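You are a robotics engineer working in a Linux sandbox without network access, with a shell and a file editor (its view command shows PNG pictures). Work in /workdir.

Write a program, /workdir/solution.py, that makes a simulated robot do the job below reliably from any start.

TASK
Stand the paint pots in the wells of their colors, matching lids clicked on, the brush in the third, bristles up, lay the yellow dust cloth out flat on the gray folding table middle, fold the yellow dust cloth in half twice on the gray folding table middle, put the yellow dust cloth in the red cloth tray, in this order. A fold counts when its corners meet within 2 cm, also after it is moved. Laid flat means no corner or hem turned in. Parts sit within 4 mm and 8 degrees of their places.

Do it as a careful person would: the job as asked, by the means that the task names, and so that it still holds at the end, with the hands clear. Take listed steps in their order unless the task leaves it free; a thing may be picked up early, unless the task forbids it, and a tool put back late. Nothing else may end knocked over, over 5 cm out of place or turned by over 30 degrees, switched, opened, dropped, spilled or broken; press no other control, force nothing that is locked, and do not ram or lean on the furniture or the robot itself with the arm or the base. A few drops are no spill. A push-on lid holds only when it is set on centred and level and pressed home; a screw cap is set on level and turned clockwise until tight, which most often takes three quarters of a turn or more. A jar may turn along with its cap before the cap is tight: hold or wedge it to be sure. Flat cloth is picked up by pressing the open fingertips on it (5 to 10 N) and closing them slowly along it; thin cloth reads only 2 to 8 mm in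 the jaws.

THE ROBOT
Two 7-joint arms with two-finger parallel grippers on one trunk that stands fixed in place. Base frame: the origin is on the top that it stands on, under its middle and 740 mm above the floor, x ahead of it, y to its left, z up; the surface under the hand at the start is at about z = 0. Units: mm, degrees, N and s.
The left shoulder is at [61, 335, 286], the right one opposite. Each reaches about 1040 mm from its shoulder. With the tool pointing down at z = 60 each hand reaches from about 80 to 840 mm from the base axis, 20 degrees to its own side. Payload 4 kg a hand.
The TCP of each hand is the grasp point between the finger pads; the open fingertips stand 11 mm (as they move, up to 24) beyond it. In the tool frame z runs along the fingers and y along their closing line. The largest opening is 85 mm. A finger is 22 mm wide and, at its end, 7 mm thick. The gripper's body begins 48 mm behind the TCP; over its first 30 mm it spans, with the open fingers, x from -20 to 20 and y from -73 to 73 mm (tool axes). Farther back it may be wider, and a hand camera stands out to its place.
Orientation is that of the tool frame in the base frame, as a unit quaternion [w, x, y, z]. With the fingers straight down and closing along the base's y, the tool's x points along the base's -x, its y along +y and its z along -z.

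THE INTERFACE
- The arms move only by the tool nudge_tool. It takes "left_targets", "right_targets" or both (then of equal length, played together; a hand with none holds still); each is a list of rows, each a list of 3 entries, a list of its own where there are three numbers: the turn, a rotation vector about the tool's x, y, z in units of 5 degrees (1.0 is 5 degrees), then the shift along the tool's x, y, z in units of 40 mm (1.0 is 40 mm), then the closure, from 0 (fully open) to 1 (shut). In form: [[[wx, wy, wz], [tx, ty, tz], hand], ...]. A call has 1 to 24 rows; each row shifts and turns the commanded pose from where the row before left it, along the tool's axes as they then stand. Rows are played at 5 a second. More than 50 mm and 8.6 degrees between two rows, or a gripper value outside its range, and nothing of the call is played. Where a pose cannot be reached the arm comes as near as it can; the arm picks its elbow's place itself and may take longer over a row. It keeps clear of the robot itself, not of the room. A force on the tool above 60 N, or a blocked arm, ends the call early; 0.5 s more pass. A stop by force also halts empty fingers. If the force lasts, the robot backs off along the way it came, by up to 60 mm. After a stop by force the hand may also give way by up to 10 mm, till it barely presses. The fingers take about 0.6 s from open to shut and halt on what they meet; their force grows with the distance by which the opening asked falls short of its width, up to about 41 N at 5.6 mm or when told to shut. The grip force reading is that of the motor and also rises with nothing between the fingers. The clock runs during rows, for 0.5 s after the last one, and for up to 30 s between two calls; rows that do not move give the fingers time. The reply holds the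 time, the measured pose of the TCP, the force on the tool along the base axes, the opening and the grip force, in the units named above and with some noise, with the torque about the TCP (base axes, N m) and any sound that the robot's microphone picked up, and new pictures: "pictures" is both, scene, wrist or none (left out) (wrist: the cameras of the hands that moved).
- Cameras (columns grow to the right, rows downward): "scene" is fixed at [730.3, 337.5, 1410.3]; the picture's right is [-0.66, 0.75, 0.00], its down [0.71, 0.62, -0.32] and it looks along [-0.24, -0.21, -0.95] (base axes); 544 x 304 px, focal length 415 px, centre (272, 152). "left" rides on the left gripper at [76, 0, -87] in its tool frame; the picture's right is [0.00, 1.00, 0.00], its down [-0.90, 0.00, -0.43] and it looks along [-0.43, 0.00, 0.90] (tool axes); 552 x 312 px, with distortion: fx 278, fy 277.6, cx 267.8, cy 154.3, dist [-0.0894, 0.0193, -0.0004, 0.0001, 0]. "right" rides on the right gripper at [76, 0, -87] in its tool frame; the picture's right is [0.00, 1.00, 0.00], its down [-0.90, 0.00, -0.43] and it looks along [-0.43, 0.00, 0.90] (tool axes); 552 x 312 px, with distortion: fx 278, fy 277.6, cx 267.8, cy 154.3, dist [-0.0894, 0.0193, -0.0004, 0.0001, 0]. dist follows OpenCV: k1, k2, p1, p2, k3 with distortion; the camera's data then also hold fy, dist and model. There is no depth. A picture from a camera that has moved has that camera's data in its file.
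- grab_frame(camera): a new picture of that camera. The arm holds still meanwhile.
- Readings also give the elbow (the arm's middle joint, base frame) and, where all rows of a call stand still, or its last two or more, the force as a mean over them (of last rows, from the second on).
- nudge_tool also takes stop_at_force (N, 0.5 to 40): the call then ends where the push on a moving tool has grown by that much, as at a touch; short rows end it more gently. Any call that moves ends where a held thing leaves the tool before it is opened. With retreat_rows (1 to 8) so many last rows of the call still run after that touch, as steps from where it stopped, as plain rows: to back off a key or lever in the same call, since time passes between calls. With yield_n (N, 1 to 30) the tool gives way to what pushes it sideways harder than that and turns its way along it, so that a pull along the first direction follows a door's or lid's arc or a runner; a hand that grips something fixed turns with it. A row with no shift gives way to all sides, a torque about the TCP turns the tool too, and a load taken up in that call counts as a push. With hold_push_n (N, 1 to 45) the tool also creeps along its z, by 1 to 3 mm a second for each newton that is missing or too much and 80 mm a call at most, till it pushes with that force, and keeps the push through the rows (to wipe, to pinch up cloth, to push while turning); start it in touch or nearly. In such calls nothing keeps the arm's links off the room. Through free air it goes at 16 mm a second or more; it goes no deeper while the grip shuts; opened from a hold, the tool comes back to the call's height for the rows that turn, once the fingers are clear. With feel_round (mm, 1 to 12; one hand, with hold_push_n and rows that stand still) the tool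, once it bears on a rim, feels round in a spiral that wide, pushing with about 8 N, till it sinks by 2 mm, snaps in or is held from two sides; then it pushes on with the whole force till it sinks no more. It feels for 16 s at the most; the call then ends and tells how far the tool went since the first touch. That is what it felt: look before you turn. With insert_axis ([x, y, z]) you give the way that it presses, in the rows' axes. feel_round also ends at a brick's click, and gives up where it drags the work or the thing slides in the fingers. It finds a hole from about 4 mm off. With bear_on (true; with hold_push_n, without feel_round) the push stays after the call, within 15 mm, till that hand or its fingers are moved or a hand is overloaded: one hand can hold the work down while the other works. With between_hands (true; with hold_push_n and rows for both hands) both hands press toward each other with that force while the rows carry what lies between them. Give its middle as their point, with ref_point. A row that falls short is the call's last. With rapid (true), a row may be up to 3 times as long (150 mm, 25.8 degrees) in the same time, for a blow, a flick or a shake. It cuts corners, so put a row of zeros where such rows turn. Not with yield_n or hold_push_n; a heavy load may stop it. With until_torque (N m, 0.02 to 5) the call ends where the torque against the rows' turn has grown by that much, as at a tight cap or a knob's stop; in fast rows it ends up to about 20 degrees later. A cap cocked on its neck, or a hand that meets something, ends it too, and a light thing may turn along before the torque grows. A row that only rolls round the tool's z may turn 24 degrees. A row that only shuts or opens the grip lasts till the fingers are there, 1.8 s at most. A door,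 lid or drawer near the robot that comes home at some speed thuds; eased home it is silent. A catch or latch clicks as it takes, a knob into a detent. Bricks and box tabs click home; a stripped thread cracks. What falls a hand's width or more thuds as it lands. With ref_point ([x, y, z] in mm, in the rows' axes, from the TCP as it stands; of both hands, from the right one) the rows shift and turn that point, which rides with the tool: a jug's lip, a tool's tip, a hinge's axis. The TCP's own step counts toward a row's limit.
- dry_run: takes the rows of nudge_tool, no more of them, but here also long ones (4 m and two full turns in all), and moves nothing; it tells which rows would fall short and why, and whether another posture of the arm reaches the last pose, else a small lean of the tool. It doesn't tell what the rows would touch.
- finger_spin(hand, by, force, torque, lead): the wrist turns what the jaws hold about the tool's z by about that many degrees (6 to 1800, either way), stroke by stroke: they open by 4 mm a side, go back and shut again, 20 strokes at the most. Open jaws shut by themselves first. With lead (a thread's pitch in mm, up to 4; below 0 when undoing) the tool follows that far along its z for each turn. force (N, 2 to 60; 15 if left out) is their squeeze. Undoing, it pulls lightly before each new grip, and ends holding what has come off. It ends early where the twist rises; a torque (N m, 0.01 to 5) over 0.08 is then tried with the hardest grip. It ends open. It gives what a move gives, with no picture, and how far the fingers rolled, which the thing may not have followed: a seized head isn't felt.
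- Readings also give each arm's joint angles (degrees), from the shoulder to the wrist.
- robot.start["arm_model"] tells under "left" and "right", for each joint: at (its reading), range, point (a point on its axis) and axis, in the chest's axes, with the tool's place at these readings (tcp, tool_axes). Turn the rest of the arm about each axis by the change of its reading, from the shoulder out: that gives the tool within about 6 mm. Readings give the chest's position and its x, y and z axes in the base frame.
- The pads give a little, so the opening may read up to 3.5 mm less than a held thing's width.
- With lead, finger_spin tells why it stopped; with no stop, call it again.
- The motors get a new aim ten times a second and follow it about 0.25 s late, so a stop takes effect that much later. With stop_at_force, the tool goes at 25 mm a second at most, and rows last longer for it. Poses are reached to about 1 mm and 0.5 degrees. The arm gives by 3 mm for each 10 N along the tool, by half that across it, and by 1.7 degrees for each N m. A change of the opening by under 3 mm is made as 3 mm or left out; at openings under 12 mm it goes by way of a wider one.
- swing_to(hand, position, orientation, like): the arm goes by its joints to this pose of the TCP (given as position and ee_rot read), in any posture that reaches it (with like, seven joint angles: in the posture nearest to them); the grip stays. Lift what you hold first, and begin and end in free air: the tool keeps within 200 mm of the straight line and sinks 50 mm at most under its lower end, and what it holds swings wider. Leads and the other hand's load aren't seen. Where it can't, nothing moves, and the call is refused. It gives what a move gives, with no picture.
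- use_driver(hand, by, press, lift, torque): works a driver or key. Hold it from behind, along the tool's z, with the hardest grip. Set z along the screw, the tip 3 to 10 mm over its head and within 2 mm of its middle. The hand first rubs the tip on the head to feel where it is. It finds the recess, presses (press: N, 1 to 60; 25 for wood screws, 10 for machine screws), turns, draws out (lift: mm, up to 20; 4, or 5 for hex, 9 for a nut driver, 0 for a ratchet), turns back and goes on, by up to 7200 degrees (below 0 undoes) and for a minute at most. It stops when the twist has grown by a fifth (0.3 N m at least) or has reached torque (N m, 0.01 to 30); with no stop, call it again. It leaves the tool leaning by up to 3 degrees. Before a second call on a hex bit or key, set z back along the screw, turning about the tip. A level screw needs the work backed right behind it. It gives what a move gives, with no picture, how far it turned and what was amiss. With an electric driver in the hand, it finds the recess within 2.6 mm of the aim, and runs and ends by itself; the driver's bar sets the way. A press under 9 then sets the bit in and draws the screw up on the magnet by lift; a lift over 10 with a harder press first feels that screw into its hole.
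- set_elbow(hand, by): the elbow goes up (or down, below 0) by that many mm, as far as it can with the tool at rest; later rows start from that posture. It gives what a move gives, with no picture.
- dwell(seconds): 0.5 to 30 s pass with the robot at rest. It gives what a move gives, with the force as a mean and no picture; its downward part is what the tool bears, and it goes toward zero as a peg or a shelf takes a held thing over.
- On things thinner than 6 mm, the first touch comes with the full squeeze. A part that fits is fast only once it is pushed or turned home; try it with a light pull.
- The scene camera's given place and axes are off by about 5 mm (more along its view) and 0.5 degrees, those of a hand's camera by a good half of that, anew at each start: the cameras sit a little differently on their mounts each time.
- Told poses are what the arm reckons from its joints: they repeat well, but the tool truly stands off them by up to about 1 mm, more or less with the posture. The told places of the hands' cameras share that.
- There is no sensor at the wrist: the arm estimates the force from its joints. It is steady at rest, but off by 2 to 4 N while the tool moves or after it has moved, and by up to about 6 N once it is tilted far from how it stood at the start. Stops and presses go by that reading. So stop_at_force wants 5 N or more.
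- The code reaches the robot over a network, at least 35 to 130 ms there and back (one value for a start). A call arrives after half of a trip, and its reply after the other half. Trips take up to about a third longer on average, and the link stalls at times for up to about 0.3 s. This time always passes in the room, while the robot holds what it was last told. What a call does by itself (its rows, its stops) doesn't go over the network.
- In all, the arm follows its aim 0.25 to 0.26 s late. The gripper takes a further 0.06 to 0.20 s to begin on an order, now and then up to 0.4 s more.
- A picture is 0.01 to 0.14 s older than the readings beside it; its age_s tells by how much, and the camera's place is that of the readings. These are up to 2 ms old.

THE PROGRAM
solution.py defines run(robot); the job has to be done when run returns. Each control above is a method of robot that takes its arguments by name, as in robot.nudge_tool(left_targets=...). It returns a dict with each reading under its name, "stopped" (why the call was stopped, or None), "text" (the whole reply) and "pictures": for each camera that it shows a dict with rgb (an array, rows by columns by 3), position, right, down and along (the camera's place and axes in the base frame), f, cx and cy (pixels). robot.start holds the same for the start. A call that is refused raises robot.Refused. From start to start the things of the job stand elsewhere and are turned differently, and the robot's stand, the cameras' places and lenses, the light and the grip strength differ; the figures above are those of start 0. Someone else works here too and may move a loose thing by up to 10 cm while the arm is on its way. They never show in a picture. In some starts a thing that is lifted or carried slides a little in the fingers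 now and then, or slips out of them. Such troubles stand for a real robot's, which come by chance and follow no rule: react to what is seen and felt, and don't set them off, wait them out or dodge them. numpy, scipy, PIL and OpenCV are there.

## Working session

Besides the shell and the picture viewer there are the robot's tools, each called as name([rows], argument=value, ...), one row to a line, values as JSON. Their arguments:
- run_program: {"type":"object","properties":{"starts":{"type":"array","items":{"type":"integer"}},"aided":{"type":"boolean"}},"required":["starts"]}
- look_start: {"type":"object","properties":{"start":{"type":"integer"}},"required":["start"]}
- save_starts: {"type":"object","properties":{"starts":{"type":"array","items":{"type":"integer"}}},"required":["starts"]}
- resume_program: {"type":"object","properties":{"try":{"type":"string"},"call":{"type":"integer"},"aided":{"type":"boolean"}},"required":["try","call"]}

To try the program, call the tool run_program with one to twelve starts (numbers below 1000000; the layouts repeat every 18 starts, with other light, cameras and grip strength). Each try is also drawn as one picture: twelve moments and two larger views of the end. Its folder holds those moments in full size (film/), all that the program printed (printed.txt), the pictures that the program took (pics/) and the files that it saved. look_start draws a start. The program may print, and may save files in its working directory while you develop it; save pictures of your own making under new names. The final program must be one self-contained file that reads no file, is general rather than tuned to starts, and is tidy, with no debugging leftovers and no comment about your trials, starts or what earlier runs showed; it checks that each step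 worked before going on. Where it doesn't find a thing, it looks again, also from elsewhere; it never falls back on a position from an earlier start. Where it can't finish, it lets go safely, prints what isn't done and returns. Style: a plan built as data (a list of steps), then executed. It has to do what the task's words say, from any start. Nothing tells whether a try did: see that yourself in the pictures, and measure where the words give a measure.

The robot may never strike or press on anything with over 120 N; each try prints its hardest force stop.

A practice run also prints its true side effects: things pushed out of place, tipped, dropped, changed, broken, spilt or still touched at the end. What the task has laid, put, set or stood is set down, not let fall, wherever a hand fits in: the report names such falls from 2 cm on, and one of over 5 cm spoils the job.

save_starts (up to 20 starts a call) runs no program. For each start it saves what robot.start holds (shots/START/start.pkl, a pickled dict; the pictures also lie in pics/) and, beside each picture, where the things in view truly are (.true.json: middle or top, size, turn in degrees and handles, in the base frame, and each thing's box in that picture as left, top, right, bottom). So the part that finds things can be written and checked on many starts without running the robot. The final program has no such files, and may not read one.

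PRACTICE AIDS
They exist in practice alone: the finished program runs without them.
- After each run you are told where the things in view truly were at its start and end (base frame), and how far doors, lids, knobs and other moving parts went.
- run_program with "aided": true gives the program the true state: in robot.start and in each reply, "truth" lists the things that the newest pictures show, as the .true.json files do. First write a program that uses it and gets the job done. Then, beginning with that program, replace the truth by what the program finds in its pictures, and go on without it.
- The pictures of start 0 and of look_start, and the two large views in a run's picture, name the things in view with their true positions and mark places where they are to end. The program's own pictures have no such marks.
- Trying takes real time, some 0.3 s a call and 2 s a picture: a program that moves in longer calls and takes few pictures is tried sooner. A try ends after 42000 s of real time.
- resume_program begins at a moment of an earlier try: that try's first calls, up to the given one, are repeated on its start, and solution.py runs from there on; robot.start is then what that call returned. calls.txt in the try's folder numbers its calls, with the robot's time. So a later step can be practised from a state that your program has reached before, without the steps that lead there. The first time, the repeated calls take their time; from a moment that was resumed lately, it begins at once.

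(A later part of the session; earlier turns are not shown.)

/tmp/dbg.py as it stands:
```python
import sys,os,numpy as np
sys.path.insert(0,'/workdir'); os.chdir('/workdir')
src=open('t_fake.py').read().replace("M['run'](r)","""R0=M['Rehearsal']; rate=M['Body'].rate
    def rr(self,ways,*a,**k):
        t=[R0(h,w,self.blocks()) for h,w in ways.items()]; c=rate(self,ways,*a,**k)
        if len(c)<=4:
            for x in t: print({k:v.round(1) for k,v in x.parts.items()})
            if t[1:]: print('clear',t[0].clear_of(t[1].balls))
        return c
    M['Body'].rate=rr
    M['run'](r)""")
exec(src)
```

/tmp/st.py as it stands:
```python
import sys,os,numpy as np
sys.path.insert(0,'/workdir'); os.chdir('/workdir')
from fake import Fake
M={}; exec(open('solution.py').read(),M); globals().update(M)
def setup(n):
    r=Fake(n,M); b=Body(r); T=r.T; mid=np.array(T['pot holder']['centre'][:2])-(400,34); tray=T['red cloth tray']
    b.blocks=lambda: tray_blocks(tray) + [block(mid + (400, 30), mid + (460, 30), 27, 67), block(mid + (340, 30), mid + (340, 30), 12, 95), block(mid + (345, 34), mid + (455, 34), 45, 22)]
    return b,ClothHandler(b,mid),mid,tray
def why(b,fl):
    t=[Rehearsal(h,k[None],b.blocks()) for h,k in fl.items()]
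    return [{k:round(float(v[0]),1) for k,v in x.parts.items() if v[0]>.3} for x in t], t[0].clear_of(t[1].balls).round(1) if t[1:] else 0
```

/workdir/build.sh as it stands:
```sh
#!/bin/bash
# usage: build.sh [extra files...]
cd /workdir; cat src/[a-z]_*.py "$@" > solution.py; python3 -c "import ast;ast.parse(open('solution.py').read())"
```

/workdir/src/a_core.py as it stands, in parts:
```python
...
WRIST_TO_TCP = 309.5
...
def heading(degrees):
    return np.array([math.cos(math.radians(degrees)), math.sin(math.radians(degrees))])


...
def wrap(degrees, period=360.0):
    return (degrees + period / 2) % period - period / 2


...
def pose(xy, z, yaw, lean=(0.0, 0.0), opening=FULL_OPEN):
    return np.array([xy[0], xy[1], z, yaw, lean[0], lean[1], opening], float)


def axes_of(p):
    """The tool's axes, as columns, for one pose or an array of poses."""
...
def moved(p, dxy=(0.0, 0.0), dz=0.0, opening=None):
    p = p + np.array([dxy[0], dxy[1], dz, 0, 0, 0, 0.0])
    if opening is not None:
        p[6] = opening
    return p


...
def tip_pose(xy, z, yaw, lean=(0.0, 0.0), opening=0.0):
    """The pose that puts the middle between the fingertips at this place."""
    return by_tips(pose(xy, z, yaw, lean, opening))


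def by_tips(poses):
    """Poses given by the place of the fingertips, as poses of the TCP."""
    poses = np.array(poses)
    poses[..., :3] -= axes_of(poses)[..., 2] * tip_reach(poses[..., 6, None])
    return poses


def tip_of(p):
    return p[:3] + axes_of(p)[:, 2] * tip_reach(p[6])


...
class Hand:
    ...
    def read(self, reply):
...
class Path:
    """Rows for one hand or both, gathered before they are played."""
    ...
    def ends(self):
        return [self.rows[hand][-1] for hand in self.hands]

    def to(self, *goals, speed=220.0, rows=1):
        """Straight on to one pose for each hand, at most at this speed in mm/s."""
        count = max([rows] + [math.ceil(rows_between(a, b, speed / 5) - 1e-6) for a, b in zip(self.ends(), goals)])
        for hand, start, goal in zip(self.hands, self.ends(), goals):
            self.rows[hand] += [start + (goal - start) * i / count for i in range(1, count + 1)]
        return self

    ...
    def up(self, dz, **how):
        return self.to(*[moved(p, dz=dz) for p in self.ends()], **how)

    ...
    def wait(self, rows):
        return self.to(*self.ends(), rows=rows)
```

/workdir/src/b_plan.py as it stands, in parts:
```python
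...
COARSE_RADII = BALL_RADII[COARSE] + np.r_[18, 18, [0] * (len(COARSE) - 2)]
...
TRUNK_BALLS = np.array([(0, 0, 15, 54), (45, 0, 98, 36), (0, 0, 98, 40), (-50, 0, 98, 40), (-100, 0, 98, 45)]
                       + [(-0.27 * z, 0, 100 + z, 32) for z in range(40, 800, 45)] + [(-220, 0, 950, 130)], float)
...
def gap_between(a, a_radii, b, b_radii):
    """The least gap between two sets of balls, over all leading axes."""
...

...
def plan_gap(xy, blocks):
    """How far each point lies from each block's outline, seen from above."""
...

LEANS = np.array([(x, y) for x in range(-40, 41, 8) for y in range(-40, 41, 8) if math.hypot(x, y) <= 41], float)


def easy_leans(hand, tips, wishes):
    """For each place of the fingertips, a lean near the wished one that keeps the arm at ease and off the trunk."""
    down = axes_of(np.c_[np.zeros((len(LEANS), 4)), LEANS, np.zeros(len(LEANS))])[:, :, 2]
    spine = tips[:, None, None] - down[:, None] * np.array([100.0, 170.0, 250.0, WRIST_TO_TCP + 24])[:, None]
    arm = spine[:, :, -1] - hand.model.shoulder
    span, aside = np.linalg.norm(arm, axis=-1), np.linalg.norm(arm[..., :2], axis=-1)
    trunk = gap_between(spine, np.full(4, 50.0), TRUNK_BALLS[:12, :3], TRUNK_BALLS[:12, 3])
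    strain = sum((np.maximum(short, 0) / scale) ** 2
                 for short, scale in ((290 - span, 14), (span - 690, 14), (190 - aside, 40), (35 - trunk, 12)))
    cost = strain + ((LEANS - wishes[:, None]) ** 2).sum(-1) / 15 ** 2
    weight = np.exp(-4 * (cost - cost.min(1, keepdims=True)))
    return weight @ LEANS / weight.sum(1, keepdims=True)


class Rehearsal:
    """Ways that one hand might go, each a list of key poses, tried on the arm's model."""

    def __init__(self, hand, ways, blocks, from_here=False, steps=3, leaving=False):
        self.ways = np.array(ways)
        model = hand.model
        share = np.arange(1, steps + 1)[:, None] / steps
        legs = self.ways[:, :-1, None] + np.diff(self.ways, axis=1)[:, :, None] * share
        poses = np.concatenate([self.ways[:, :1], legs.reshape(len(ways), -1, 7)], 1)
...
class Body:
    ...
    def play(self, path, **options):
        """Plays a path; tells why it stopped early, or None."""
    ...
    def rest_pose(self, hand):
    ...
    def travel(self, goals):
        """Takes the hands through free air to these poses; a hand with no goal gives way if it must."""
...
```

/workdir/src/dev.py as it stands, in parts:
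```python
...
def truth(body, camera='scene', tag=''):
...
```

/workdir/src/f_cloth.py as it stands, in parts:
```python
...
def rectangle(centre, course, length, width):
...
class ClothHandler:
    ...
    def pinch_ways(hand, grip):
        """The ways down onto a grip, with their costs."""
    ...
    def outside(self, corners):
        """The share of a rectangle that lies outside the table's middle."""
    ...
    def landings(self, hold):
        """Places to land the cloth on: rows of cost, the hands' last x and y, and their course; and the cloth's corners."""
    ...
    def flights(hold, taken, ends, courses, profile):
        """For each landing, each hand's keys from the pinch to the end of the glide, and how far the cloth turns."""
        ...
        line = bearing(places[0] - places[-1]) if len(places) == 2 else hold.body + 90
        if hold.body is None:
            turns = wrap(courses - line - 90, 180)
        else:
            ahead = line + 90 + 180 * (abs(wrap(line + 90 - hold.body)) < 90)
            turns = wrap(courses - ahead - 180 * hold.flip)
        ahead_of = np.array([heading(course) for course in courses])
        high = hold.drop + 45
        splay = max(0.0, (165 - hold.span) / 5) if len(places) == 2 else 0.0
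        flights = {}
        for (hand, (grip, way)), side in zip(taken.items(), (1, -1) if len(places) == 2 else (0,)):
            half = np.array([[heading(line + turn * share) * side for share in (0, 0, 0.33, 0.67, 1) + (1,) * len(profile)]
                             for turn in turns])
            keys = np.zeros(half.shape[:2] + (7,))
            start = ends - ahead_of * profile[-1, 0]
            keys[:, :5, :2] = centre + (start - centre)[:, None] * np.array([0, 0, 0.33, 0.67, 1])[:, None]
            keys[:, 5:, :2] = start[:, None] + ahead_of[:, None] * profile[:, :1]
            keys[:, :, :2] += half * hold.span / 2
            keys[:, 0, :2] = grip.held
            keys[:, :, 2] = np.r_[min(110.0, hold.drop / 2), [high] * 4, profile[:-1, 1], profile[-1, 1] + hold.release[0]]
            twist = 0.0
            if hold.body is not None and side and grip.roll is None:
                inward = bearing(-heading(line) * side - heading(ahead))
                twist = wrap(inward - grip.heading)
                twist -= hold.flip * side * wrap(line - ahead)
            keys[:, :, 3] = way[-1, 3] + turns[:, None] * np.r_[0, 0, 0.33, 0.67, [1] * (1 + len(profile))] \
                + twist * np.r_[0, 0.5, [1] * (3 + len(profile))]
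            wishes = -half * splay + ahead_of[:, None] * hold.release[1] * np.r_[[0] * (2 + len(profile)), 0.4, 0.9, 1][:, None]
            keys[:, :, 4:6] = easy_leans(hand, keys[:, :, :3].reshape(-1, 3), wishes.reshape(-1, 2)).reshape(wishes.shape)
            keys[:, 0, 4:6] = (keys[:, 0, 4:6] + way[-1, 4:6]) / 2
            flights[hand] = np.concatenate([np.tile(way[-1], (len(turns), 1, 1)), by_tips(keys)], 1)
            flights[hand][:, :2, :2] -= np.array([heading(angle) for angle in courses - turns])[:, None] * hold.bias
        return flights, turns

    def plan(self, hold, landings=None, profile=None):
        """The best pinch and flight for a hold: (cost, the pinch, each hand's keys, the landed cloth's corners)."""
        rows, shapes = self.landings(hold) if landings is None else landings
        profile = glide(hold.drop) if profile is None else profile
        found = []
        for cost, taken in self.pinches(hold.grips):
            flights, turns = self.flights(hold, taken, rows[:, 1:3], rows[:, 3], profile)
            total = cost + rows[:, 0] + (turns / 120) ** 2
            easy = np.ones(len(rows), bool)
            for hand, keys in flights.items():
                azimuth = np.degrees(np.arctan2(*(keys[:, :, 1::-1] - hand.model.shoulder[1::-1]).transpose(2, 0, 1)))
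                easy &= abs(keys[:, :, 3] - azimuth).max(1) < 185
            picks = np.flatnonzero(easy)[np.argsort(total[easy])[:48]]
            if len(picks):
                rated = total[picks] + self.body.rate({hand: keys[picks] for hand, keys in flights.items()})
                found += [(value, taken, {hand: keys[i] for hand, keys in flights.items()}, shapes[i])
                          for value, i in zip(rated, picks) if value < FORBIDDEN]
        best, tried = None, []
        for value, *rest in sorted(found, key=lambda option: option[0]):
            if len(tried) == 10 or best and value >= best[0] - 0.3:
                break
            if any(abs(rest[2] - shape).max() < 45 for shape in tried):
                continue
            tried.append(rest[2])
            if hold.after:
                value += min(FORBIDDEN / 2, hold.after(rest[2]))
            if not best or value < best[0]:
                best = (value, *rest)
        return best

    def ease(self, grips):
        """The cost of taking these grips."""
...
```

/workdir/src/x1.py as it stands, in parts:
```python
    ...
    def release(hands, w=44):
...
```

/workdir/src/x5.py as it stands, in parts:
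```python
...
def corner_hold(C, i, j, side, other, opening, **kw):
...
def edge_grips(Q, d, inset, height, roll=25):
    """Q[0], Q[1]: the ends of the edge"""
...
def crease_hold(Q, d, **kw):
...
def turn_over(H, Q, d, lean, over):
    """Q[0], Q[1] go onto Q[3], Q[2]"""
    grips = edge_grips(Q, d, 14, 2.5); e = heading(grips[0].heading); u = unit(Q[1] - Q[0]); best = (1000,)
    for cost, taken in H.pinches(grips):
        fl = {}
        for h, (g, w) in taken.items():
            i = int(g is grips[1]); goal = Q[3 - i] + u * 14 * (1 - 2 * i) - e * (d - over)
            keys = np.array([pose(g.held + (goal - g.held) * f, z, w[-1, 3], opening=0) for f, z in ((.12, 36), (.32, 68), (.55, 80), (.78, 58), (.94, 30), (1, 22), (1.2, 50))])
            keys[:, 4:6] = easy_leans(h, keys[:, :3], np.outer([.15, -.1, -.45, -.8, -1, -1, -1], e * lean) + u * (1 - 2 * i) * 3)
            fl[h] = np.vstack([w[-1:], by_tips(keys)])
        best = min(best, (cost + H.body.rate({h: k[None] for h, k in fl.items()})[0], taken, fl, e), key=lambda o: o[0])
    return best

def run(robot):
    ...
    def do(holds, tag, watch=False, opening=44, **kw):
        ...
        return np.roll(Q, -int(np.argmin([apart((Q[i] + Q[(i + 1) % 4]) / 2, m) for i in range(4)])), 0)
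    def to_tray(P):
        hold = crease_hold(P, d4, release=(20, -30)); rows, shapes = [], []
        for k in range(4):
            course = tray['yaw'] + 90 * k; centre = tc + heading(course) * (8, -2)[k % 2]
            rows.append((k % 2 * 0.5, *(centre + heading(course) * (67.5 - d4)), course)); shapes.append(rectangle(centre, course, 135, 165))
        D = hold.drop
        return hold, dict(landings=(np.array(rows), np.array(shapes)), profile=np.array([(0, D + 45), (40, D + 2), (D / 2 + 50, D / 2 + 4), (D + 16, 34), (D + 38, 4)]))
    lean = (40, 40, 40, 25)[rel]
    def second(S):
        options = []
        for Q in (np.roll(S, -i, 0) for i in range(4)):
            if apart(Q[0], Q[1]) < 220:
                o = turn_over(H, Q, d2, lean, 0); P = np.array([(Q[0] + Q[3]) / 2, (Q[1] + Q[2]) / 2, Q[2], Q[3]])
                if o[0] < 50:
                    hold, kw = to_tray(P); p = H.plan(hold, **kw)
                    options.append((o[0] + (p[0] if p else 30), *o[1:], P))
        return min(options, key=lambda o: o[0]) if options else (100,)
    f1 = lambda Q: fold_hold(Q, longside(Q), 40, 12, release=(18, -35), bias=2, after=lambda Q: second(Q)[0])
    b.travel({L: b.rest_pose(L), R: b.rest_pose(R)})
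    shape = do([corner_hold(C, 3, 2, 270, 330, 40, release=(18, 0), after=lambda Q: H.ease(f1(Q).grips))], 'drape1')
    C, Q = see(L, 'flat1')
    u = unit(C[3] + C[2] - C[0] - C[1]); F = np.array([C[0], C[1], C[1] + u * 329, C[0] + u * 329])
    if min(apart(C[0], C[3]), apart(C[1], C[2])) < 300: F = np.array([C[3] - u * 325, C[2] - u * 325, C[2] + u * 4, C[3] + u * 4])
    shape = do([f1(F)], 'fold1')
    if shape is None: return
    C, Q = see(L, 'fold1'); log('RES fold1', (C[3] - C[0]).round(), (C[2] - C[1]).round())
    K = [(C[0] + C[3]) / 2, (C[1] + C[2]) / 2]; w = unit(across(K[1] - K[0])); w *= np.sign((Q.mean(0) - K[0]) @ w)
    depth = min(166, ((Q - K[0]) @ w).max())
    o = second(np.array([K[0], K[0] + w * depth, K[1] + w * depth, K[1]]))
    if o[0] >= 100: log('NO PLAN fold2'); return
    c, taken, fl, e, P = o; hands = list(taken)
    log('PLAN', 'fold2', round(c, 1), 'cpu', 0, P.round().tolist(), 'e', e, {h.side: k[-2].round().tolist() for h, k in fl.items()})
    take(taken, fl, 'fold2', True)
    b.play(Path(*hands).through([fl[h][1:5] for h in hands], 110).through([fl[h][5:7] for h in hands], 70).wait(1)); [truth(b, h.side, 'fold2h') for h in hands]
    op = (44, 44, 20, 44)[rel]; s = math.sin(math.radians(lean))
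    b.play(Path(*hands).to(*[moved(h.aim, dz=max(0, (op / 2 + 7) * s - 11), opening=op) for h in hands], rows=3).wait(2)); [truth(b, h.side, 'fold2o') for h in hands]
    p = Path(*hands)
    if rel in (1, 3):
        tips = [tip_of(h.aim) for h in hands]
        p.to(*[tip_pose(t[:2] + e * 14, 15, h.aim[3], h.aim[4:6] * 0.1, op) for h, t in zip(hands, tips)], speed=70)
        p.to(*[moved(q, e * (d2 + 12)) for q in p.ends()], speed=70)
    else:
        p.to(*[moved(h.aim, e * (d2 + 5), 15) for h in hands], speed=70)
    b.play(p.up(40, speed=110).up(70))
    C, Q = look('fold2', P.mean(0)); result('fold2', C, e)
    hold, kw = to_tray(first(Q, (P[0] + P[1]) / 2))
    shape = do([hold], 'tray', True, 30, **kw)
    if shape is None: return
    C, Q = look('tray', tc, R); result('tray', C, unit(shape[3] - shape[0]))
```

```bash
cd /workdir && cat >> /tmp/st.py <<'E'
def closest(b,fl):
    t=[Rehearsal(h,k[None],b.blocks()) for h,k in fl.items()]
    A,B=t[0].balls[0],t[1].balls[0]; g=np.linalg.norm(A[:,:,None]-B[:,None],axis=-1)-COARSE_RADII[:,None]-COARSE_RADII
    i=np.unravel_index(g.argmin(),g.shape); return g.min().round(),i,A[i[0],i[1]].round(),B[i[0],i[2]].round()
E
cat > /tmp/s1.py <<'E'
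exec(open('/tmp/st.py').read())
b,H,mid,tray=setup(12)
for c,a in (((270,100),-90),((280,0),90),((320,60),0)):
    Q=rectangle(c,a+180,270,165); o=turn_over(H,Q,30,40,0)
    if o[0]<1000:
        print(o[0],closest(b,o[2]))
        for h,k in o[2].items(): print(h.side); print(k.round())
    for h in b.hands:
        for g in edge_grips(Q,30,14,2.5):
            w,c=H.pinch_ways(h,g); t=Rehearsal(h,w,b.blocks(),steps=1); i=np.argmin(t.cost+c); print(h.side,w[i,-1].round(),{k:round(float(v[i]),1) for k,v in t.parts.items() if v[i]>.3},t.joints[i,-1].round())
print(b.left.model.limits)
E
python3 /tmp/s1.py
```

```text
621.6077019578776 (np.float64(-63.0), (np.int64(21), np.int64(9), np.int64(12)), array([ 293., -182.,  341.]), array([ 325., -204.,  344.]))
right
[[203. 226.  24. 180.  -4.  -3.  40.]
 [200. 182.  60. 180.   3.  -6.   0.]
 [200. 136.  92. 180.   3.   4.   0.]
 [200.  82. 103. 180.   3.  18.   0.]
 [202.  32.  80. 180.  -1.  24.   0.]
 [206.  -3.  51. 180. -10.  26.   0.]
 [207. -14.  44. 180. -13.  22.   0.]
 [208. -57.  71. 180. -16.  24.   0.]]
left
[[342. 226.  25.   0. -10.  -3.  40.]
 [340. 182.  60.   0.  -4.  -6.   0.]
 [340. 136.  92.   0.  -3.   4.   0.]
 [340.  82. 103.   0.  -3.  18.   0.]
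 [340.  29.  78.   0.  -3.  32.   0.]
 [340.  -7.  49.   0.  -3.  38.   0.]
 [340. -20.  41.   0.  -3.  38.   0.]
 [340. -62.  69.   0.  -3.  38.   0.]]
left [209. 226.  26.  -0. -20.  -3.  40.] {'joints': 0.6} [ 15.  35.  -5. 140. -17.  24.  -3.]
left [338. 226.  24.   0.   0.  -3.  40.] {} [ 15.  33.  -3. 135.  -7.  11. -11.]
right [202. 226.  24.   0.   0.  -3.  40.] {} [ 76.  55.   0.  74.   1.  55. -76.]
right [338. 226.  24.   0.   0.  -3.  40.] {} [ 64.  61.   1.  60.   1.  62. -64.]
298.33902886385357 (np.float64(-7.0), (np.int64(21), np.int64(20), np.int64(9)), array([136., 396., 376.]), array([194., 324., 332.]))
left
[[ 350. -126.   24.   -0.   -4.    3.   40.]
 [ 350.  -82.   60.   -0.   -3.    6.    0.]
 [ 350.  -36.   92.   -0.   -3.   -4.    0.]
 [ 350.   18.  103.   -0.   -3.  -18.    0.]
 [ 350.   71.   78.   -0.   -4.  -32.    0.]
 [ 350.  107.   49.   -0.   -4.  -38.    0.]
 [ 350.  120.   41.   -0.   -4.  -38.    0.]
 [ 350.  162.   69.   -0.   -4.  -38.    0.]]
right
[[ 213. -126.   24.  180.   -4.    3.   40.]
 [ 211.  -80.   60.  180.    0.    1.    0.]
 [ 210.  -36.   92.  180.    3.   -4.    0.]
 [ 210.   18.  103.  180.    3.  -18.    0.]
 [ 210.   71.   78.  180.    3.  -32.    0.]
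 [ 210.  107.   49.  180.    3.  -38.    0.]
 [ 210.  120.   41.  180.    3.  -38.    0.]
 [ 210.  160.   70.  180.    3.  -32.    0.]]
left [ 348. -126.   24. -180.    0.    3.   40.] {} [ 59.  51.   1.  83.   1.  49. 121.]
left [ 211. -126.   24. -180.    0.    3.   40.] {} [ 72.  46.   1.  96.   1.  41. 107.]
right [ 348. -126.   24.   -0.    0.    3.   40.] {} [ 31.  35.  -2. 126.  -4.  17. -29.]
right [ 213. -126.   24.   -0.   -4.    3.   40.] {'joints': 0.9} [ 42.  32.  -6. 142. -14.   7. -34.]
648.3773026535478 (np.float64(29.0), (np.int64(0), np.int64(9), np.int64(9)), array([177., -66., 330.]), array([177.,  71., 330.]))
right
[[194. -12.  25. -90.   3.  10.  40.]
 [238. -10.  60. -90.   6.   3.   0.]
 [284. -10.  92. -90.  -4.   3.   0.]
 [338. -10. 103. -90. -18.   3.   0.]
 [391. -10.  78. -90. -32.   3.   0.]
 [427. -10.  49. -90. -38.   3.   0.]
 [440. -10.  41. -90. -38.   3.   0.]
 [481. -10.  69. -90. -37.   5.   0.]]
left
[[194. 125.  25.  90.   3.  10.  40.]
 [240. 128.  60.  90.   1.   2.   0.]
 [284. 130.  92.  90.  -4.  -3.   0.]
 [338. 130. 103.  90. -18.  -3.   0.]
 [391. 130.  78.  90. -32.  -3.   0.]
 [427. 130.  49.  90. -38.  -3.   0.]
 [440. 130.  41.  90. -38.  -3.   0.]
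 [482. 130.  69.  90. -38.  -3.   0.]]
left [194.  -8.  24. -90.   3.   0.  40.] {} [ 72.  36.   3. 123.   4.  20.  16.]
left [194. 125.  25. -90.   3.  10.  40.] {} [ 69.  33.   5. 137.  13.  18.  13.]
right [194.  -8.  24.  90.   3.   0.  40.] {} [ 72.  35.   3. 126.   4.  18.  16.]
right [194. 128.  24.  90.   3.   0.  40.] {} [ 77.  44.   2. 101.   3.  35.  12.]
[[-175.  175.]
 [-126.  126.]
 [-175.  175.]
 [   2.  145.]
 [-175.  175.]
 [-117.  117.]
 [-175.  175.]]
```

```bash
cd /workdir && cat > /tmp/s1.py <<'E'
exec(open('/tmp/st.py').read())
b,H,mid,tray=setup(12)
for c,a in (((320,60),0),((330,0),0)):
    Q=rectangle(c,a+180,270,165); o=turn_over(H,Q,30,40,0); print(o[0],why(b,o[2]))
    for h,k in o[2].items(): print(h.side); print(Rehearsal(h,k[None],b.blocks(),steps=1).joints[0].round())
E
python3 /tmp/s1.py
```

```text
648.3773026535478 ([{'joints': 0.5, 'things': 310.9}, {'joints': 0.8, 'things': 328.0}], array([0.2]))
right
[[  64.   33.   -2.  136.    1.    0. -156.]
 [  69.   29.    7.  126.    2.   20. -156.]
 [  45.   30.   -7.  114.   -2.   36. -140.]
 [  31.   39.  -13.   96.   -7.   57. -127.]
 [  25.   54.  -13.   75.  -10.   76. -121.]
 [  23.   65.  -13.   60.  -10.   87. -119.]
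 [  23.   67.  -12.   57.   -9.   89. -118.]
 [  22.   68.  -13.   47.  -10.   96. -118.]]
left
[[  73.   33.   10.  137.    6.   18. -160.]
 [  51.   25.    1.  137.    5.   20. -145.]
 [  28.   23.  -11.  129.   -1.   30. -127.]
 [  16.   33.  -14.  110.   -5.   53. -116.]
 [  13.   49.  -13.   88.   -5.   72. -111.]
 [  12.   59.  -12.   74.   -5.   82. -110.]
 [  12.   61.  -12.   71.   -5.   83. -109.]
 [  12.   63.  -12.   59.   -4.   93. -109.]]
4.55476822046837 ([{'joints': 0.5, 'things': 1.6}, {'joints': 0.5}], array([0.2]))
right
[[  67.   32.    4.  136.    2.   11. -155.]
 [  61.   27.    5.  132.    4.   18. -151.]
 [  36.   26.  -10.  121.   -1.   34. -134.]
 [  23.   36.  -14.  102.   -5.   56. -122.]
 [  18.   52.  -14.   81.   -7.   75. -116.]
 [  17.   63.  -14.   66.   -7.   85. -115.]
 [  17.   65.  -13.   62.   -6.   87. -114.]
 [  17.   67.  -13.   49.   -6.   97. -114.]]
left
[[  67.   32.    4.  136.    2.   11. -155.]
 [  62.   27.    5.  132.    4.   18. -151.]
 [  36.   26.  -10.  121.   -1.   34. -134.]
 [  23.   36.  -14.  102.   -5.   56. -122.]
 [  18.   52.  -14.   81.   -7.   75. -116.]
 [  17.   63.  -13.   66.   -7.   85. -115.]
 [  17.   65.  -13.   62.   -6.   87. -114.]
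 [  17.   67.  -13.   50.   -6.   97. -114.]]
```

```bash
cd /workdir && python3 - <<'E'
p='src/b_plan.py'; s=open(p).read()
old=s[s.index('def easy_leans'):s.index('class Rehearsal')]
new='''def lean_strains(hand, tips, own):
    """How hard it comes to the arm to have its fingertips at each place, leaning by each of LEANS beyond its own."""
    shift = np.c_[-own * math.radians(WRIST_TO_TCP), np.zeros(len(tips))]
    reaches = np.array([100.0, 170.0, 250.0, WRIST_TO_TCP + 24])[:, None]
    spine = tips[:, None, None] + (shift[:, None, None] / WRIST_TO_TCP - LEAN_AXES[:, None]) * reaches
    arm = spine[:, :, -1] - hand.model.shoulder
    span, aside = np.linalg.norm(arm, axis=-1), np.linalg.norm(arm[..., :2], axis=-1)
    trunk = gap_between(spine, np.full(4, 50.0), TRUNK_BALLS[:12, :3], TRUNK_BALLS[:12, 3])
    return sum((np.maximum(short, 0) / scale) ** 2
               for short, scale in ((285 - span, 14), (span - 695, 14), (190 - aside, 40), (35 - trunk, 12)))


def easy_leans(tips, splays, wishes):
    """For each hand and place of its fingertips, a lean near the wished one that keeps the arm at ease.

    Hands that are near each other lean alike, but for their splays."""
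    strains = {hand: lean_strains(hand, tips[hand], splays[hand]) for hand in tips}
    near = np.linalg.norm(np.subtract(*tips.values()), axis=-1)[:, None] < 200 if len(tips) == 2 else False
    leans = {}
    for hand, strain in strains.items():
        cost = np.where(near, sum(strains.values()), strain) + ((LEANS - wishes[:, None]) ** 2).sum(-1) / 15 ** 2
        weight = np.exp(-4 * (cost - cost.min(1, keepdims=True)))
        leans[hand] = weight @ LEANS / weight.sum(1, keepdims=True) + splays[hand]
    return leans


'''
s=s.replace(old,new)
s=s.replace("if math.hypot(x, y) <= 41], float)\n","if math.hypot(x, y) <= 41], float)\nLEAN_AXES = axes_of(np.c_[np.zeros((len(LEANS), 4)), LEANS, np.zeros(len(LEANS))])[:, :, 2]\n")
open(p,'w').write(s)
p='src/f_cloth.py'; s=open(p).read()
old=s[s.index("            wishes = -half * splay"):s.index("        return flights, turns")]
new='''            flights[hand], splays[hand] = keys, -half.reshape(-1, 2) * splay
        wishes = ahead_of[:, None] * hold.release[1] * np.r_[[0] * (2 + len(profile)), 0.4, 0.9, 1][:, None]
        leans = easy_leans({hand: keys[:, :, :3].reshape(-1, 3) for hand, keys in flights.items()}, splays,
                           wishes.reshape(-1, 2))
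        for hand, (_, way) in taken.items():
            keys = flights[hand]
            keys[:, :, 4:6] = leans[hand].reshape(wishes.shape)
            keys[:, 0, 4:6] = (keys[:, 0, 4:6] + way[-1, 4:6]) / 2
            flights[hand] = np.concatenate([np.tile(way[-1], (len(turns), 1, 1)), by_tips(keys)], 1)
            flights[hand][:, :2, :2] -= np.array([heading(angle) for angle in courses - turns])[:, None] * hold.bias
'''
s=s.replace(old,new).replace("        flights = {}\n","        flights, splays = {}, {}\n").replace("max(0.0, (165 - hold.span) / 5)","max(0.0, (160 - hold.span) / 6)")
open(p,'w').write(s)
p='src/x5.py'; s=open(p).read()
old=s[s.index("        fl = {}\n"):s.index("        best = min(best")]
new='''        fl, sp = {}, {}
        for h, (g, w) in taken.items():
            i = int(g is grips[1]); goal = Q[3 - i] + u * 14 * (1 - 2 * i) - e * (d - over)
            fl[h] = np.array([pose(g.held + (goal - g.held) * f, z, w[-1, 3], opening=0) for f, z in ((.12, 36), (.32, 68), (.55, 80), (.78, 58), (.94, 30), (1, 22), (1.16, 42))])
            sp[h] = np.tile(u * (1 - 2 * i) * 3, (7, 1))
        leans = easy_leans({h: k[:, :3] for h, k in fl.items()}, sp, np.outer([.15, -.1, -.45, -.8, -1, -1, -1], e * lean))
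        for h, (g, w) in taken.items():
            fl[h][:, 4:6] = leans[h]; fl[h] = np.vstack([w[-1:], by_tips(fl[h])])
'''
s=s.replace(old,new); open(p,'w').write(s)
E
./build.sh src/dev.py src/x5.py; cat > /tmp/s1.py <<'E'
exec(open('/tmp/st.py').read())
import time
for n in range(18):
    b,H,mid,tray=setup(n); res=[]; t=time.time()
    for a in range(-180,180,30):
        best=(1000,)
        for dx in (0,40,80,120):
            for dy in (-90,-45,0,45):
                Q=rectangle(mid+(dx,dy),a+180,270,165)
                if H.outside(Q)>0.04 or (mid[0]+dx)<220 or (mid[0]+dx)>340 or plan_gap(Q,np.array(b.blocks())).min()<5: continue
                o=turn_over(H,Q,30,30,0); best=min(best,(o[0],dx,dy))
        res.append(f'{a}:{best[0]:.0f}' if best[0]<100 else '')
    tc=np.array(tray['centre'][:2]); tr=[]
    for k in range(4):
        course=tray['yaw']+90*k; centre = tc + heading(course) * (8, -2)[k % 2]; best=1000
        for a in range(0,360,45):
            P=rectangle((280,20),a,135,165); hold=crease_hold(P,35,release=(20,-30)); D=hold.drop
            p=H.plan(hold,landings=(np.array([(0,*(centre + heading(course) * (67.5 - 35)), course)]),np.zeros((1,4,2))),profile=np.array([(0, D + 45), (40, D + 2), (D / 2 + 50, D / 2 + 4), (D + 16, 34), (D + 38, 4)]))
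            if p: best=min(best,p[0])
        tr.append(f'{wrap(course):.0f}:{best:.0f}' if best<100 else '')
    print(n,mid,tc,'|',*[r for r in res if r],'| tray',*[r for r in tr if r],round(time.time()-t))
E
python3 /tmp/s1.py
```

```text
0 [200. 100.] [ 512. -107.] | -180:3 -120:3 -90:2 60:3 90:1 120:6 | tray 106:1 8
1 [200. 100.] [490. -77.] | -180:3 -120:3 -90:2 60:3 90:2 | tray 6
2 [150. 100.] [497. -89.] | -90:3 90:3 | tray 4
3 [250.  50.] [528. -96.] | -120:5 -90:1 -60:6 60:3 90:1 120:4 | tray 177:3 -93:2 -3:3 87:2 9
4 [200. 150.] [605.  20.] | -180:3 -120:3 -90:2 60:3 90:1 120:6 | tray -90:3 0:0 90:4 7
5 [250.  50.] [ 621. -118.] | -180:3 -120:5 -90:1 -60:5 0:6 60:3 90:1 120:4 | tray 24:1 11
6 [200. 150.] [567. -36.] | -180:3 -120:3 -90:2 60:3 90:1 120:4 | tray 168:3 -102:2 -12:0 9
7 [200. 150.] [565. -28.] | -180:3 -120:3 -90:2 60:3 90:1 | tray 23:1 113:2 9
8 [200. 100.] [541. -72.] | -180:3 -120:3 -90:1 60:3 90:1 120:4 | tray -170:3 -80:3 10:0 100:1 9
9 [150.  50.] [ 550. -118.] | -90:1 90:1 120:3 | tray 177:3 -93:2 -3:0 87:2 6
10 [250. 100.] [ 580. -134.] | -180:3 -120:3 -90:1 0:6 60:2 90:2 120:3 | tray -176:3 -86:2 4:0 94:1 12
11 [250. 150.] [530.  -6.] | -180:3 -120:3 -90:3 60:2 90:2 120:5 | tray 164:3 -106:2 -16:0 10
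12 [250. 100.] [587. -51.] | -180:3 -120:3 -90:1 0:6 60:2 90:2 120:3 | tray -162:3 108:1 11
13 [250.  50.] [ 561. -166.] | -180:4 -120:5 -90:1 0:6 60:3 90:1 120:4 | tray 172:3 -98:3 -8:0 82:2 12
14 [200. 100.] [529. -94.] | -180:3 -120:3 -90:2 60:3 90:1 120:3 | tray -36:1 8
15 [200. 150.] [489. -58.] | -180:3 -120:3 -90:19 60:3 90:1 | tray -167:4 -77:3 103:1 6
16 [200. 100.] [ 479. -101.] | -180:3 -120:3 -90:2 60:3 90:2 | tray 164:3 -106:1 74:3 6
17 [250. 100.] [537. -74.] | -180:3 -120:3 -90:1 60:2 90:2 120:3 | tray 155:3 -115:2 -25:0 9
```

```bash
cd /workdir && sed -i 's/if len(tried) == 10 or/if len(tried) == 16 or/' src/f_cloth.py && ./build.sh src/dev.py src/x5.py && time python3 t_fake.py 12 28 46 138
```

```text
== 12 46 s swings 0
PLAN drape1 0.3 cpu 0 [[404, -90], [136, -90], [136, 230], [404, 230]] out 0.0 {'right': [384, 2, 24, 69, 0, 0, 40], 'left': [194, -30, 24, -43, 0, -0, 40]}
PLAN fold1 50.1 cpu 0 [[424, 99], [194, -34], [116, 101], [346, 234]] out 0.0 {'right': [148, 66, 24, -0, 0, -0, 40], 'left': [392, 66, 24, -0, 0, -0, 40]}
NO PLAN fold2
== 28 72 s swings 0
PLAN drape1 0.3 cpu 0 [[458, 82], [268, -108], [42, 118], [232, 308]] out 0.01 {'left': [390, 26, 24, 79, 0, 0, 40], 'right': [208, -15, 24, -26, 0, -0, 40]}
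PLAN fold1 33.5 cpu 0 [[136, 54], [269, 285], [404, 206], [271, -25]] out 0.0 {'right': [167, 10, 24, 45, 0, 0, 40], 'left': [340, 183, 24, 45, 0, 0, 40]}
PLAN fold2 32.8 cpu 0 [[338, 90], [202, 169], [268, 284], [404, 206]] e [0.5 0.9] {'left': [384, 190, 45, -30, -17, -7, 0], 'right': [271, 255, 45, 150, -12, -10, 0]}
NO PLAN tray
== 46 72 s swings 0
PLAN drape1 0.3 cpu 0 [[458, 82], [268, -108], [42, 118], [232, 308]] out 0.01 {'left': [390, 26, 24, 79, 0, 0, 40], 'right': [208, -15, 24, -26, 0, -0, 40]}
PLAN fold1 33.7 cpu 0 [[136, 54], [269, 285], [404, 206], [271, -25]] out 0.0 {'right': [167, 10, 24, 45, 0, 0, 40], 'left': [340, 183, 24, 45, 0, 0, 40]}
PLAN fold2 33.0 cpu 0 [[338, 90], [202, 169], [268, 284], [404, 206]] e [0.5 0.9] {'left': [384, 195, 45, -30, -11, -6, 0], 'right': [271, 260, 46, 150, -5, -9, 0]}
NO PLAN tray
== 138 72 s swings 0
PLAN drape1 0.3 cpu 0 [[404, -90], [136, -90], [136, 230], [404, 230]] out 0.0 {'right': [384, 2, 24, 69, 0, 0, 40], 'left': [194, -30, 24, -43, 0, -0, 40]}
PLAN fold1 33.2 cpu 0 [[383, -8], [117, -8], [117, 148], [383, 148]] out 0.0 {'left': [148, 66, 25, -0, -4, 0, 40], 'right': [392, 66, 24, 0, 0, 0, 40]}
PLAN fold2 32.5 cpu 0 [[250, 148], [250, -8], [117, -8], [117, 148]] e [-1. -0.] {'left': [150, 132, 46, 90, -8, 5, 0], 'right': [150, 1, 45, -90, -8, 11, 0]}
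NO PLAN tray
real	0m21.961s
user	0m19.986s
sys	0m2.038s
```

```bash
cd /workdir && python3 - <<'E'
p='src/x5.py'; s=open(p).read()
s=s.replace("""    b.travel({L: b.rest_pose(L), R: b.rest_pose(R)})
    shape = do([corner_hold(C, 3, 2, 270, 330, 40, release=(18, 0), after=lambda Q: H.ease(f1(Q).grips))], 'drape1')""","""    b.travel({L: b.rest_pose(L), R: b.rest_pose(R)})
    def only(hold, centres, courses):
        length, width = hold.drop + hold.lead, hold.span + 2 * hold.lead
        return (np.array([(0, *(np.array(c) + heading(a) * (length / 2 - hold.lead)), a) for c in centres for a in courses]), np.array([rectangle(c, a, length, width) for c in centres for a in courses]))
    hold = corner_hold(C, 3, 2, 270, 330, 40, release=(18, 0), after=lambda Q: H.ease(f1(Q).grips))
    rows, shapes = H.landings(hold); k = abs(wrap(rows[:, 3], 180)) < 50
    shape = do([hold], 'drape1', landings=(rows[k], shapes[k]))""")
s=s.replace("shape = do([f1(F)], 'fold1')","shape = do([f1(F)], 'fold1', landings=only(f1(F), [(280, 60), (290, 30)], [0, 180]))")
open(p,'w').write(s)
E
./build.sh src/dev.py src/x5.py && time python3 t_fake.py 12 28 46 138
```

```text
== 12 106 s swings 0
PLAN drape1 0.3 cpu 0 [[458, 82], [268, -108], [42, 118], [232, 308]] out 0.01 {'left': [384, 2, 24, 69, 0, 0, 40], 'right': [194, -30, 24, -43, 0, -0, 40]}
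PLAN fold1 3.7 cpu 0 [[368, 163], [368, -103], [212, -103], [212, 163]] out 0.03 {'right': [167, 10, 24, 45, 0, 0, 40], 'left': [340, 183, 24, 45, 0, 0, 40]}
PLAN fold2 3.5 cpu 0 [[212, 30], [368, 30], [368, -103], [212, -103]] e [ 0. -1.] {'right': [232, -86, 44, 180, -14, 18, 0], 'left': [362, -86, 43, 0, -20, 18, 0]}
PLAN tray 1.7 cpu 0 [[488, -14], [645, 37], [687, -92], [530, -143]] out 1.0 {'right': [228, 22, 26, 180, 4, -6, 40], 'left': [352, 22, 26, 0, -4, -6, 40]}
== 28 111 s swings 0
PLAN drape1 0.3 cpu 0 [[458, 82], [268, -108], [42, 118], [232, 308]] out 0.01 {'left': [390, 26, 24, 79, 0, 0, 40], 'right': [208, -15, 24, -26, 0, -0, 40]}
PLAN fold1 3.5 cpu 0 [[368, 163], [368, -103], [212, -103], [212, 163]] out 0.03 {'right': [167, 10, 24, 45, 0, 0, 40], 'left': [340, 183, 24, 45, 0, 0, 40]}
PLAN fold2 3.3 cpu 0 [[212, 30], [368, 30], [368, -103], [212, -103]] e [ 0. -1.] {'right': [232, -82, 44, 180, -15, 21, 0], 'left': [362, -82, 43, 0, -21, 21, 0]}
PLAN tray 1.5 cpu 0 [[493, -74], [658, -63], [667, -198], [503, -209]] out 1.0 {'right': [228, 22, 26, 180, 4, -6, 40], 'left': [352, 22, 26, -0, -4, -6, 40]}
== 46 110 s swings 0
PLAN drape1 0.3 cpu 0 [[458, 82], [268, -108], [42, 118], [232, 308]] out 0.01 {'left': [390, 26, 24, 79, 0, 0, 40], 'right': [208, -15, 24, -26, 0, -0, 40]}
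PLAN fold1 3.5 cpu 0 [[368, 163], [368, -103], [212, -103], [212, 163]] out 0.03 {'right': [167, 10, 24, 45, 0, 0, 40], 'left': [340, 183, 24, 45, 0, 0, 40]}
PLAN fold2 3.2 cpu 0 [[212, 30], [368, 30], [368, -103], [212, -103]] e [ 0. -1.] {'right': [230, -84, 45, 180, -10, 12, 0], 'left': [360, -84, 45, 0, -16, 12, 0]}
PLAN tray 1.5 cpu 0 [[493, -74], [658, -63], [667, -198], [503, -209]] out 1.0 {'right': [228, 22, 26, 180, 4, -6, 40], 'left': [352, 22, 26, -0, -4, -6, 40]}
== 138 110 s swings 0
PLAN drape1 0.3 cpu 0 [[458, 82], [268, -108], [42, 118], [232, 308]] out 0.01 {'left': [384, 2, 24, 69, 0, 0, 40], 'right': [194, -30, 24, -43, 0, -0, 40]}
PLAN fold1 3.5 cpu 0 [[368, 163], [368, -103], [212, -103], [212, 163]] out 0.03 {'right': [167, 10, 24, 45, 0, 0, 40], 'left': [340, 183, 24, 45, 0, 0, 40]}
PLAN fold2 3.3 cpu 0 [[212, 30], [368, 30], [368, -103], [212, -103]] e [ 0. -1.] {'right': [230, -78, 45, 180, -10, 13, 0], 'left': [360, -78, 45, 0, -16, 13, 0]}
PLAN tray 1.7 cpu 0 [[488, -14], [645, 37], [687, -92], [530, -143]] out 1.0 {'right': [229, 17, 24, 180, 4, -5, 50], 'left': [351, 17, 24, 0, -4, -5, 50]}
real	0m12.724s
user	0m12.039s
sys	0m0.756s
```

```bash
cd /workdir && python3 - <<'E'
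p='src/b_plan.py'; s=open(p).read()
old=s[s.index('LEANS = np.array'):s.index('class Rehearsal')]
new='''LEANS = np.array([[(x, y) for y in range(-40, 41, 8)] for x in range(-32, 33, 8)], float)


def lean_strains(hand, tips, leans):
    """How hard it comes to the arm to have its fingertips at each place with each of that place's leans."""
    angle = np.radians(np.linalg.norm(leans, axis=-1, keepdims=True))
    back = np.concatenate([-np.radians(leans) * np.sinc(angle / np.pi), np.cos(angle)], -1)
    arm = tips[:, None, None] + back * (WRIST_TO_TCP + 24) - hand.model.shoulder
    span, aside = np.linalg.norm(arm, axis=-1), np.linalg.norm(arm[..., :2], axis=-1)
    trunk = gap_between(tips[:, None, None, None] + back[..., None, :] * np.array([[110.0], [220.0], [330.0]]),
                        np.full(3, 52.0), TRUNK_BALLS[:9, :3], TRUNK_BALLS[:9, 3])
    return sum((np.maximum(short, 0) / scale) ** 2 for short, scale in (
        (280 - span, 14), (span - 695, 14), (190 - aside, 40), (35 - trunk, 12), (angle[..., 0] - 0.72, 0.03)))


def easy_leans(tips, wishes):
    """For each hand and place of its fingertips, a lean near the wished one that keeps the arm at ease.

    Hands that are near each other splay apart, and lean alike along the line between them."""
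    first, last = (tips[hand][:, :2] for hand in (list(tips)[0], list(tips)[-1]))
    span = np.linalg.norm(last - first, axis=1)[:, None, None, None]
    line = np.where(span > 1, (last - first)[:, None, None] / np.maximum(span, 1), [1.0, 0.0])
    grid = LEANS[..., :1] * line + LEANS[..., 1:] * line[..., ::-1] * [-1, 1]
    costs, splays = {}, {}
    for hand, side in zip(tips, (1, -1)):
        splays[hand] = line * side * np.clip((160 - span) / 6, 0, 12) * (span > 1)
        costs[hand] = lean_strains(hand, tips[hand], grid + splays[hand]) \\
            + ((grid - wishes[:, None, None]) ** 2).sum(-1) / 15 ** 2
    shared = sum(cost.min(2, keepdims=True) for cost in costs.values())
    leans = {}
    for hand, cost in costs.items():
        cost = np.where(span[..., 0] < 200, cost - cost.min(2, keepdims=True) + shared, cost)
        weight = np.exp(-4 * (cost - cost.min((1, 2), keepdims=True)))[..., None]
        leans[hand] = (weight * grid).sum((1, 2)) / weight.sum((1, 2)) + splays[hand][:, 0, 0]
    return leans


'''
s=s.replace(old,new); open(p,'w').write(s)
p='src/f_cloth.py'; s=open(p).read()
s=s.replace("            flights[hand], splays[hand] = keys, -half.reshape(-1, 2) * splay\n","            flights[hand] = keys\n")
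s=s.replace("flights, splays = {}, {}","flights = {}").replace("        splay = max(0.0, (160 - hold.span) / 6) if len(places) == 2 else 0.0\n","")
s=s.replace(""", splays,
                           wishes.reshape(-1, 2))""",", wishes.reshape(-1, 2))")
open(p,'w').write(s)
p='src/x5.py'; s=open(p).read()
s=s.replace("            sp[h] = np.tile(u * (1 - 2 * i) * 3, (7, 1))\n","").replace("fl.items()}, sp, np","fl.items()}, np")
s=s.replace("[(280, 60), (290, 30)], [0, 180]","[(290, 70), (300, 90)], [180]")
open(p,'w').write(s)
E
./build.sh src/dev.py src/x5.py && time python3 t_fake.py 12 28 46 138
```

```text
== 12 27 s swings 0
PLAN drape1 0.3 cpu 0 [[458, 82], [268, -108], [42, 118], [232, 308]] out 0.01 {'left': [384, 2, 24, 69, 0, 0, 40], 'right': [194, -30, 24, -43, 0, -0, 40]}
NO PLAN fold1
== 28 28 s swings 0
PLAN drape1 0.3 cpu 0 [[458, 82], [268, -108], [42, 118], [232, 308]] out 0.01 {'left': [390, 26, 24, 79, 0, 0, 40], 'right': [208, -15, 24, -26, 0, -0, 40]}
NO PLAN fold1
== 46 28 s swings 0
PLAN drape1 0.3 cpu 0 [[458, 82], [268, -108], [42, 118], [232, 308]] out 0.01 {'left': [390, 26, 24, 79, 0, 0, 40], 'right': [208, -15, 24, -26, 0, -0, 40]}
NO PLAN fold1
== 138 27 s swings 0
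PLAN drape1 0.3 cpu 0 [[458, 82], [268, -108], [42, 118], [232, 308]] out 0.01 {'left': [384, 2, 24, 69, 0, 0, 40], 'right': [194, -30, 24, -43, 0, -0, 40]}
NO PLAN fold1
real	0m6.382s
user	0m6.159s
sys	0m0.321s
```

```bash
cd /workdir && python3 /tmp/dbg.py 12 2>&1 | sed 's/array//g' | head -12
```

```text
{'reach': ([0., 0.]), 'joints': ([0.4, 0.1]), 'trunk': ([0.3, 0.5]), 'column': ([0., 0.]), 'things': ([0., 0.]), 'table': ([0., 0.])}
{'reach': ([0., 0.]), 'joints': ([336.3, 147.1]), 'trunk': ([0.7, 0. ]), 'column': ([0., 0.]), 'things': ([0., 0.]), 'table': ([0., 0.])}
clear [137.6   0.8]
{'reach': ([0., 0.]), 'joints': ([0.4, 0.1]), 'trunk': ([0.4, 0.6]), 'column': ([0., 0.]), 'things': ([0., 0.]), 'table': ([0., 0.])}
{'reach': ([0., 0.]), 'joints': ([100.9,   0.8]), 'trunk': ([0.3, 0. ]), 'column': ([0., 0.]), 'things': ([0., 0.]), 'table': ([0., 0.])}
clear [156.4 150.8]
{'reach': ([0., 0.]), 'joints': ([156.2, 150.1]), 'trunk': ([195. , 174.8]), 'column': ([0., 0.]), 'things': ([0., 0.]), 'table': ([0., 0.])}
{'reach': ([0., 0.]), 'joints': ([0., 0.]), 'trunk': ([0.2, 0.1]), 'column': ([0., 0.]), 'things': ([0., 0.]), 'table': ([0., 0.])}
clear [381.9 359.4]
== 12 27 s swings 0
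PLAN drape1 0.3 cpu 0 [[458, 82], [268, -108], [42, 118], [232, 308]] out 0.01 {'left': [384, 2, 24, 69, 0, 0, 40], 'right': [194, -30, 24, -43, 0, -0, 40]}
NO PLAN fold1
```

```bash
cd /workdir && python3 - <<'E'
p='src/x5.py'; s=open(p).read()
s=s.replace("[(290, 70), (300, 90)], [180]","[(290, 90), (300, 70), (290, 50)], [0, 180]")
old=s[s.index("    op = (44, 44, 20, 44)"):s.index("    b.play(p.up(40")]
new='''    op = (44, 44, 16, 36)[rel]
    b.play(Path(*hands).to(*[moved(h.aim, dz=max(0, (op / 2 + 7) * math.sin(math.radians(abs(h.aim[4:6] @ e))) - 11), opening=op) for h in hands], rows=3).wait(2)); [truth(b, h.side, 'fold2o') for h in hands]
    p = Path(*hands)
    if rel in (1, 3):
        p.to(*[tip_pose(tip_of(h.aim)[:2] + e * 8, 17 if rel == 1 else 13, h.aim[3], h.aim[4:6] - e * (h.aim[4:6] @ e), op) for h in hands], speed=70)
        p.to(*[moved(q, e * (d2 + 12)) for q in p.ends()], speed=70)
    else:
        p.to(*[moved(h.aim, e * (d2 + 5), 12) for h in hands], speed=70)
'''
s=s.replace(old,new).replace("lean = (40, 40, 40, 25)[rel]","lean = (40, 25, 40, 10)[rel]").replace("(.94, 30), (1, 22), (1.16, 42)","(.94, 30), (1, 20), (1.16, 36)")
open(p,'w').write(s)
E
./build.sh src/dev.py src/x5.py && time python3 t_fake.py 12 28 46 138 48 64
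```

```text
== 12 45 s swings 0
PLAN drape1 0.3 cpu 0 [[458, 82], [268, -108], [42, 118], [232, 308]] out 0.01 {'left': [384, 2, 24, 69, 0, 0, 40], 'right': [194, -30, 24, -43, 0, -0, 40]}
PLAN fold1 50.3 cpu 0 [[368, 183], [368, -83], [212, -83], [212, 183]] out 0.0 {'right': [167, 10, 24, 45, 0, 0, 40], 'left': [340, 183, 24, 45, 0, 0, 40]}
NO PLAN fold2
== 28 78 s swings 0
PLAN drape1 0.3 cpu 0 [[458, 82], [268, -108], [42, 118], [232, 308]] out 0.01 {'left': [390, 26, 24, 79, 0, 0, 40], 'right': [208, -15, 24, -26, 0, -0, 40]}
PLAN fold1 33.0 cpu 0 [[368, 183], [368, -83], [212, -83], [212, 183]] out 0.0 {'right': [167, 10, 24, 45, 0, 0, 40], 'left': [340, 183, 24, 45, 0, 0, 40]}
PLAN fold2 32.7 cpu 0 [[368, 50], [212, 50], [212, 183], [368, 183]] e [0. 1.] {'right': [360, 159, 42, -0, -14, -15, 0], 'left': [227, 153, 44, -180, -3, -1, 0]}
NO PLAN tray
== 46 75 s swings 0
PLAN drape1 0.3 cpu 0 [[458, 82], [268, -108], [42, 118], [232, 308]] out 0.01 {'left': [390, 26, 24, 79, 0, 0, 40], 'right': [208, -15, 24, -26, 0, -0, 40]}
PLAN fold1 31.8 cpu 0 [[368, 183], [368, -83], [212, -83], [212, 183]] out 0.0 {'right': [167, 10, 24, 45, 0, 0, 40], 'left': [340, 183, 24, 45, 0, 0, 40]}
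PLAN fold2 31.5 cpu 0 [[212, 50], [368, 50], [368, -83], [212, -83]] e [ 0. -1.] {'right': [224, -61, 44, 180, 4, 5, 0], 'left': [357, -63, 43, -0, -7, 10, 0]}
NO PLAN tray
== 138 73 s swings 0
PLAN drape1 0.3 cpu 0 [[458, 82], [268, -108], [42, 118], [232, 308]] out 0.01 {'left': [384, 2, 24, 69, 0, 0, 40], 'right': [194, -30, 24, -43, 0, -0, 40]}
PLAN fold1 31.6 cpu 0 [[368, 183], [368, -83], [212, -83], [212, 183]] out 0.0 {'right': [167, 10, 24, 45, 0, 0, 40], 'left': [340, 183, 24, 45, 0, 0, 40]}
PLAN fold2 31.4 cpu 0 [[212, 50], [368, 50], [368, -83], [212, -83]] e [ 0. -1.] {'right': [224, -56, 44, 180, 5, 6, 0], 'left': [357, -57, 43, -0, -6, 10, 0]}
NO PLAN tray
== 48 45 s swings 0
PLAN drape1 0.3 cpu 0 [[458, 82], [268, -108], [42, 118], [232, 308]] out 0.01 {'left': [384, 2, 24, 69, 0, 0, 40], 'right': [194, -30, 24, -43, 0, -0, 40]}
PLAN fold1 50.3 cpu 0 [[368, 183], [368, -83], [212, -83], [212, 183]] out 0.0 {'right': [167, 10, 24, 45, 0, 0, 40], 'left': [340, 183, 24, 45, 0, 0, 40]}
NO PLAN fold2
== 64 75 s swings 0
PLAN drape1 0.3 cpu 0 [[458, 82], [268, -108], [42, 118], [232, 308]] out 0.01 {'left': [390, 26, 24, 79, 0, 0, 40], 'right': [208, -15, 24, -26, 0, -0, 40]}
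PLAN fold1 32.7 cpu 0 [[368, 183], [368, -83], [212, -83], [212, 183]] out 0.0 {'right': [167, 10, 24, 45, 0, 0, 40], 'left': [340, 183, 24, 45, 0, 0, 40]}
PLAN fold2 32.4 cpu 0 [[212, 50], [368, 50], [368, -83], [212, -83]] e [ 0. -1.] {'right': [226, -45, 43, 180, -1, 14, 0], 'left': [359, -49, 41, 0, -11, 25, 0]}
NO PLAN tray
real	0m15.687s
user	0m15.192s
sys	0m0.569s
```

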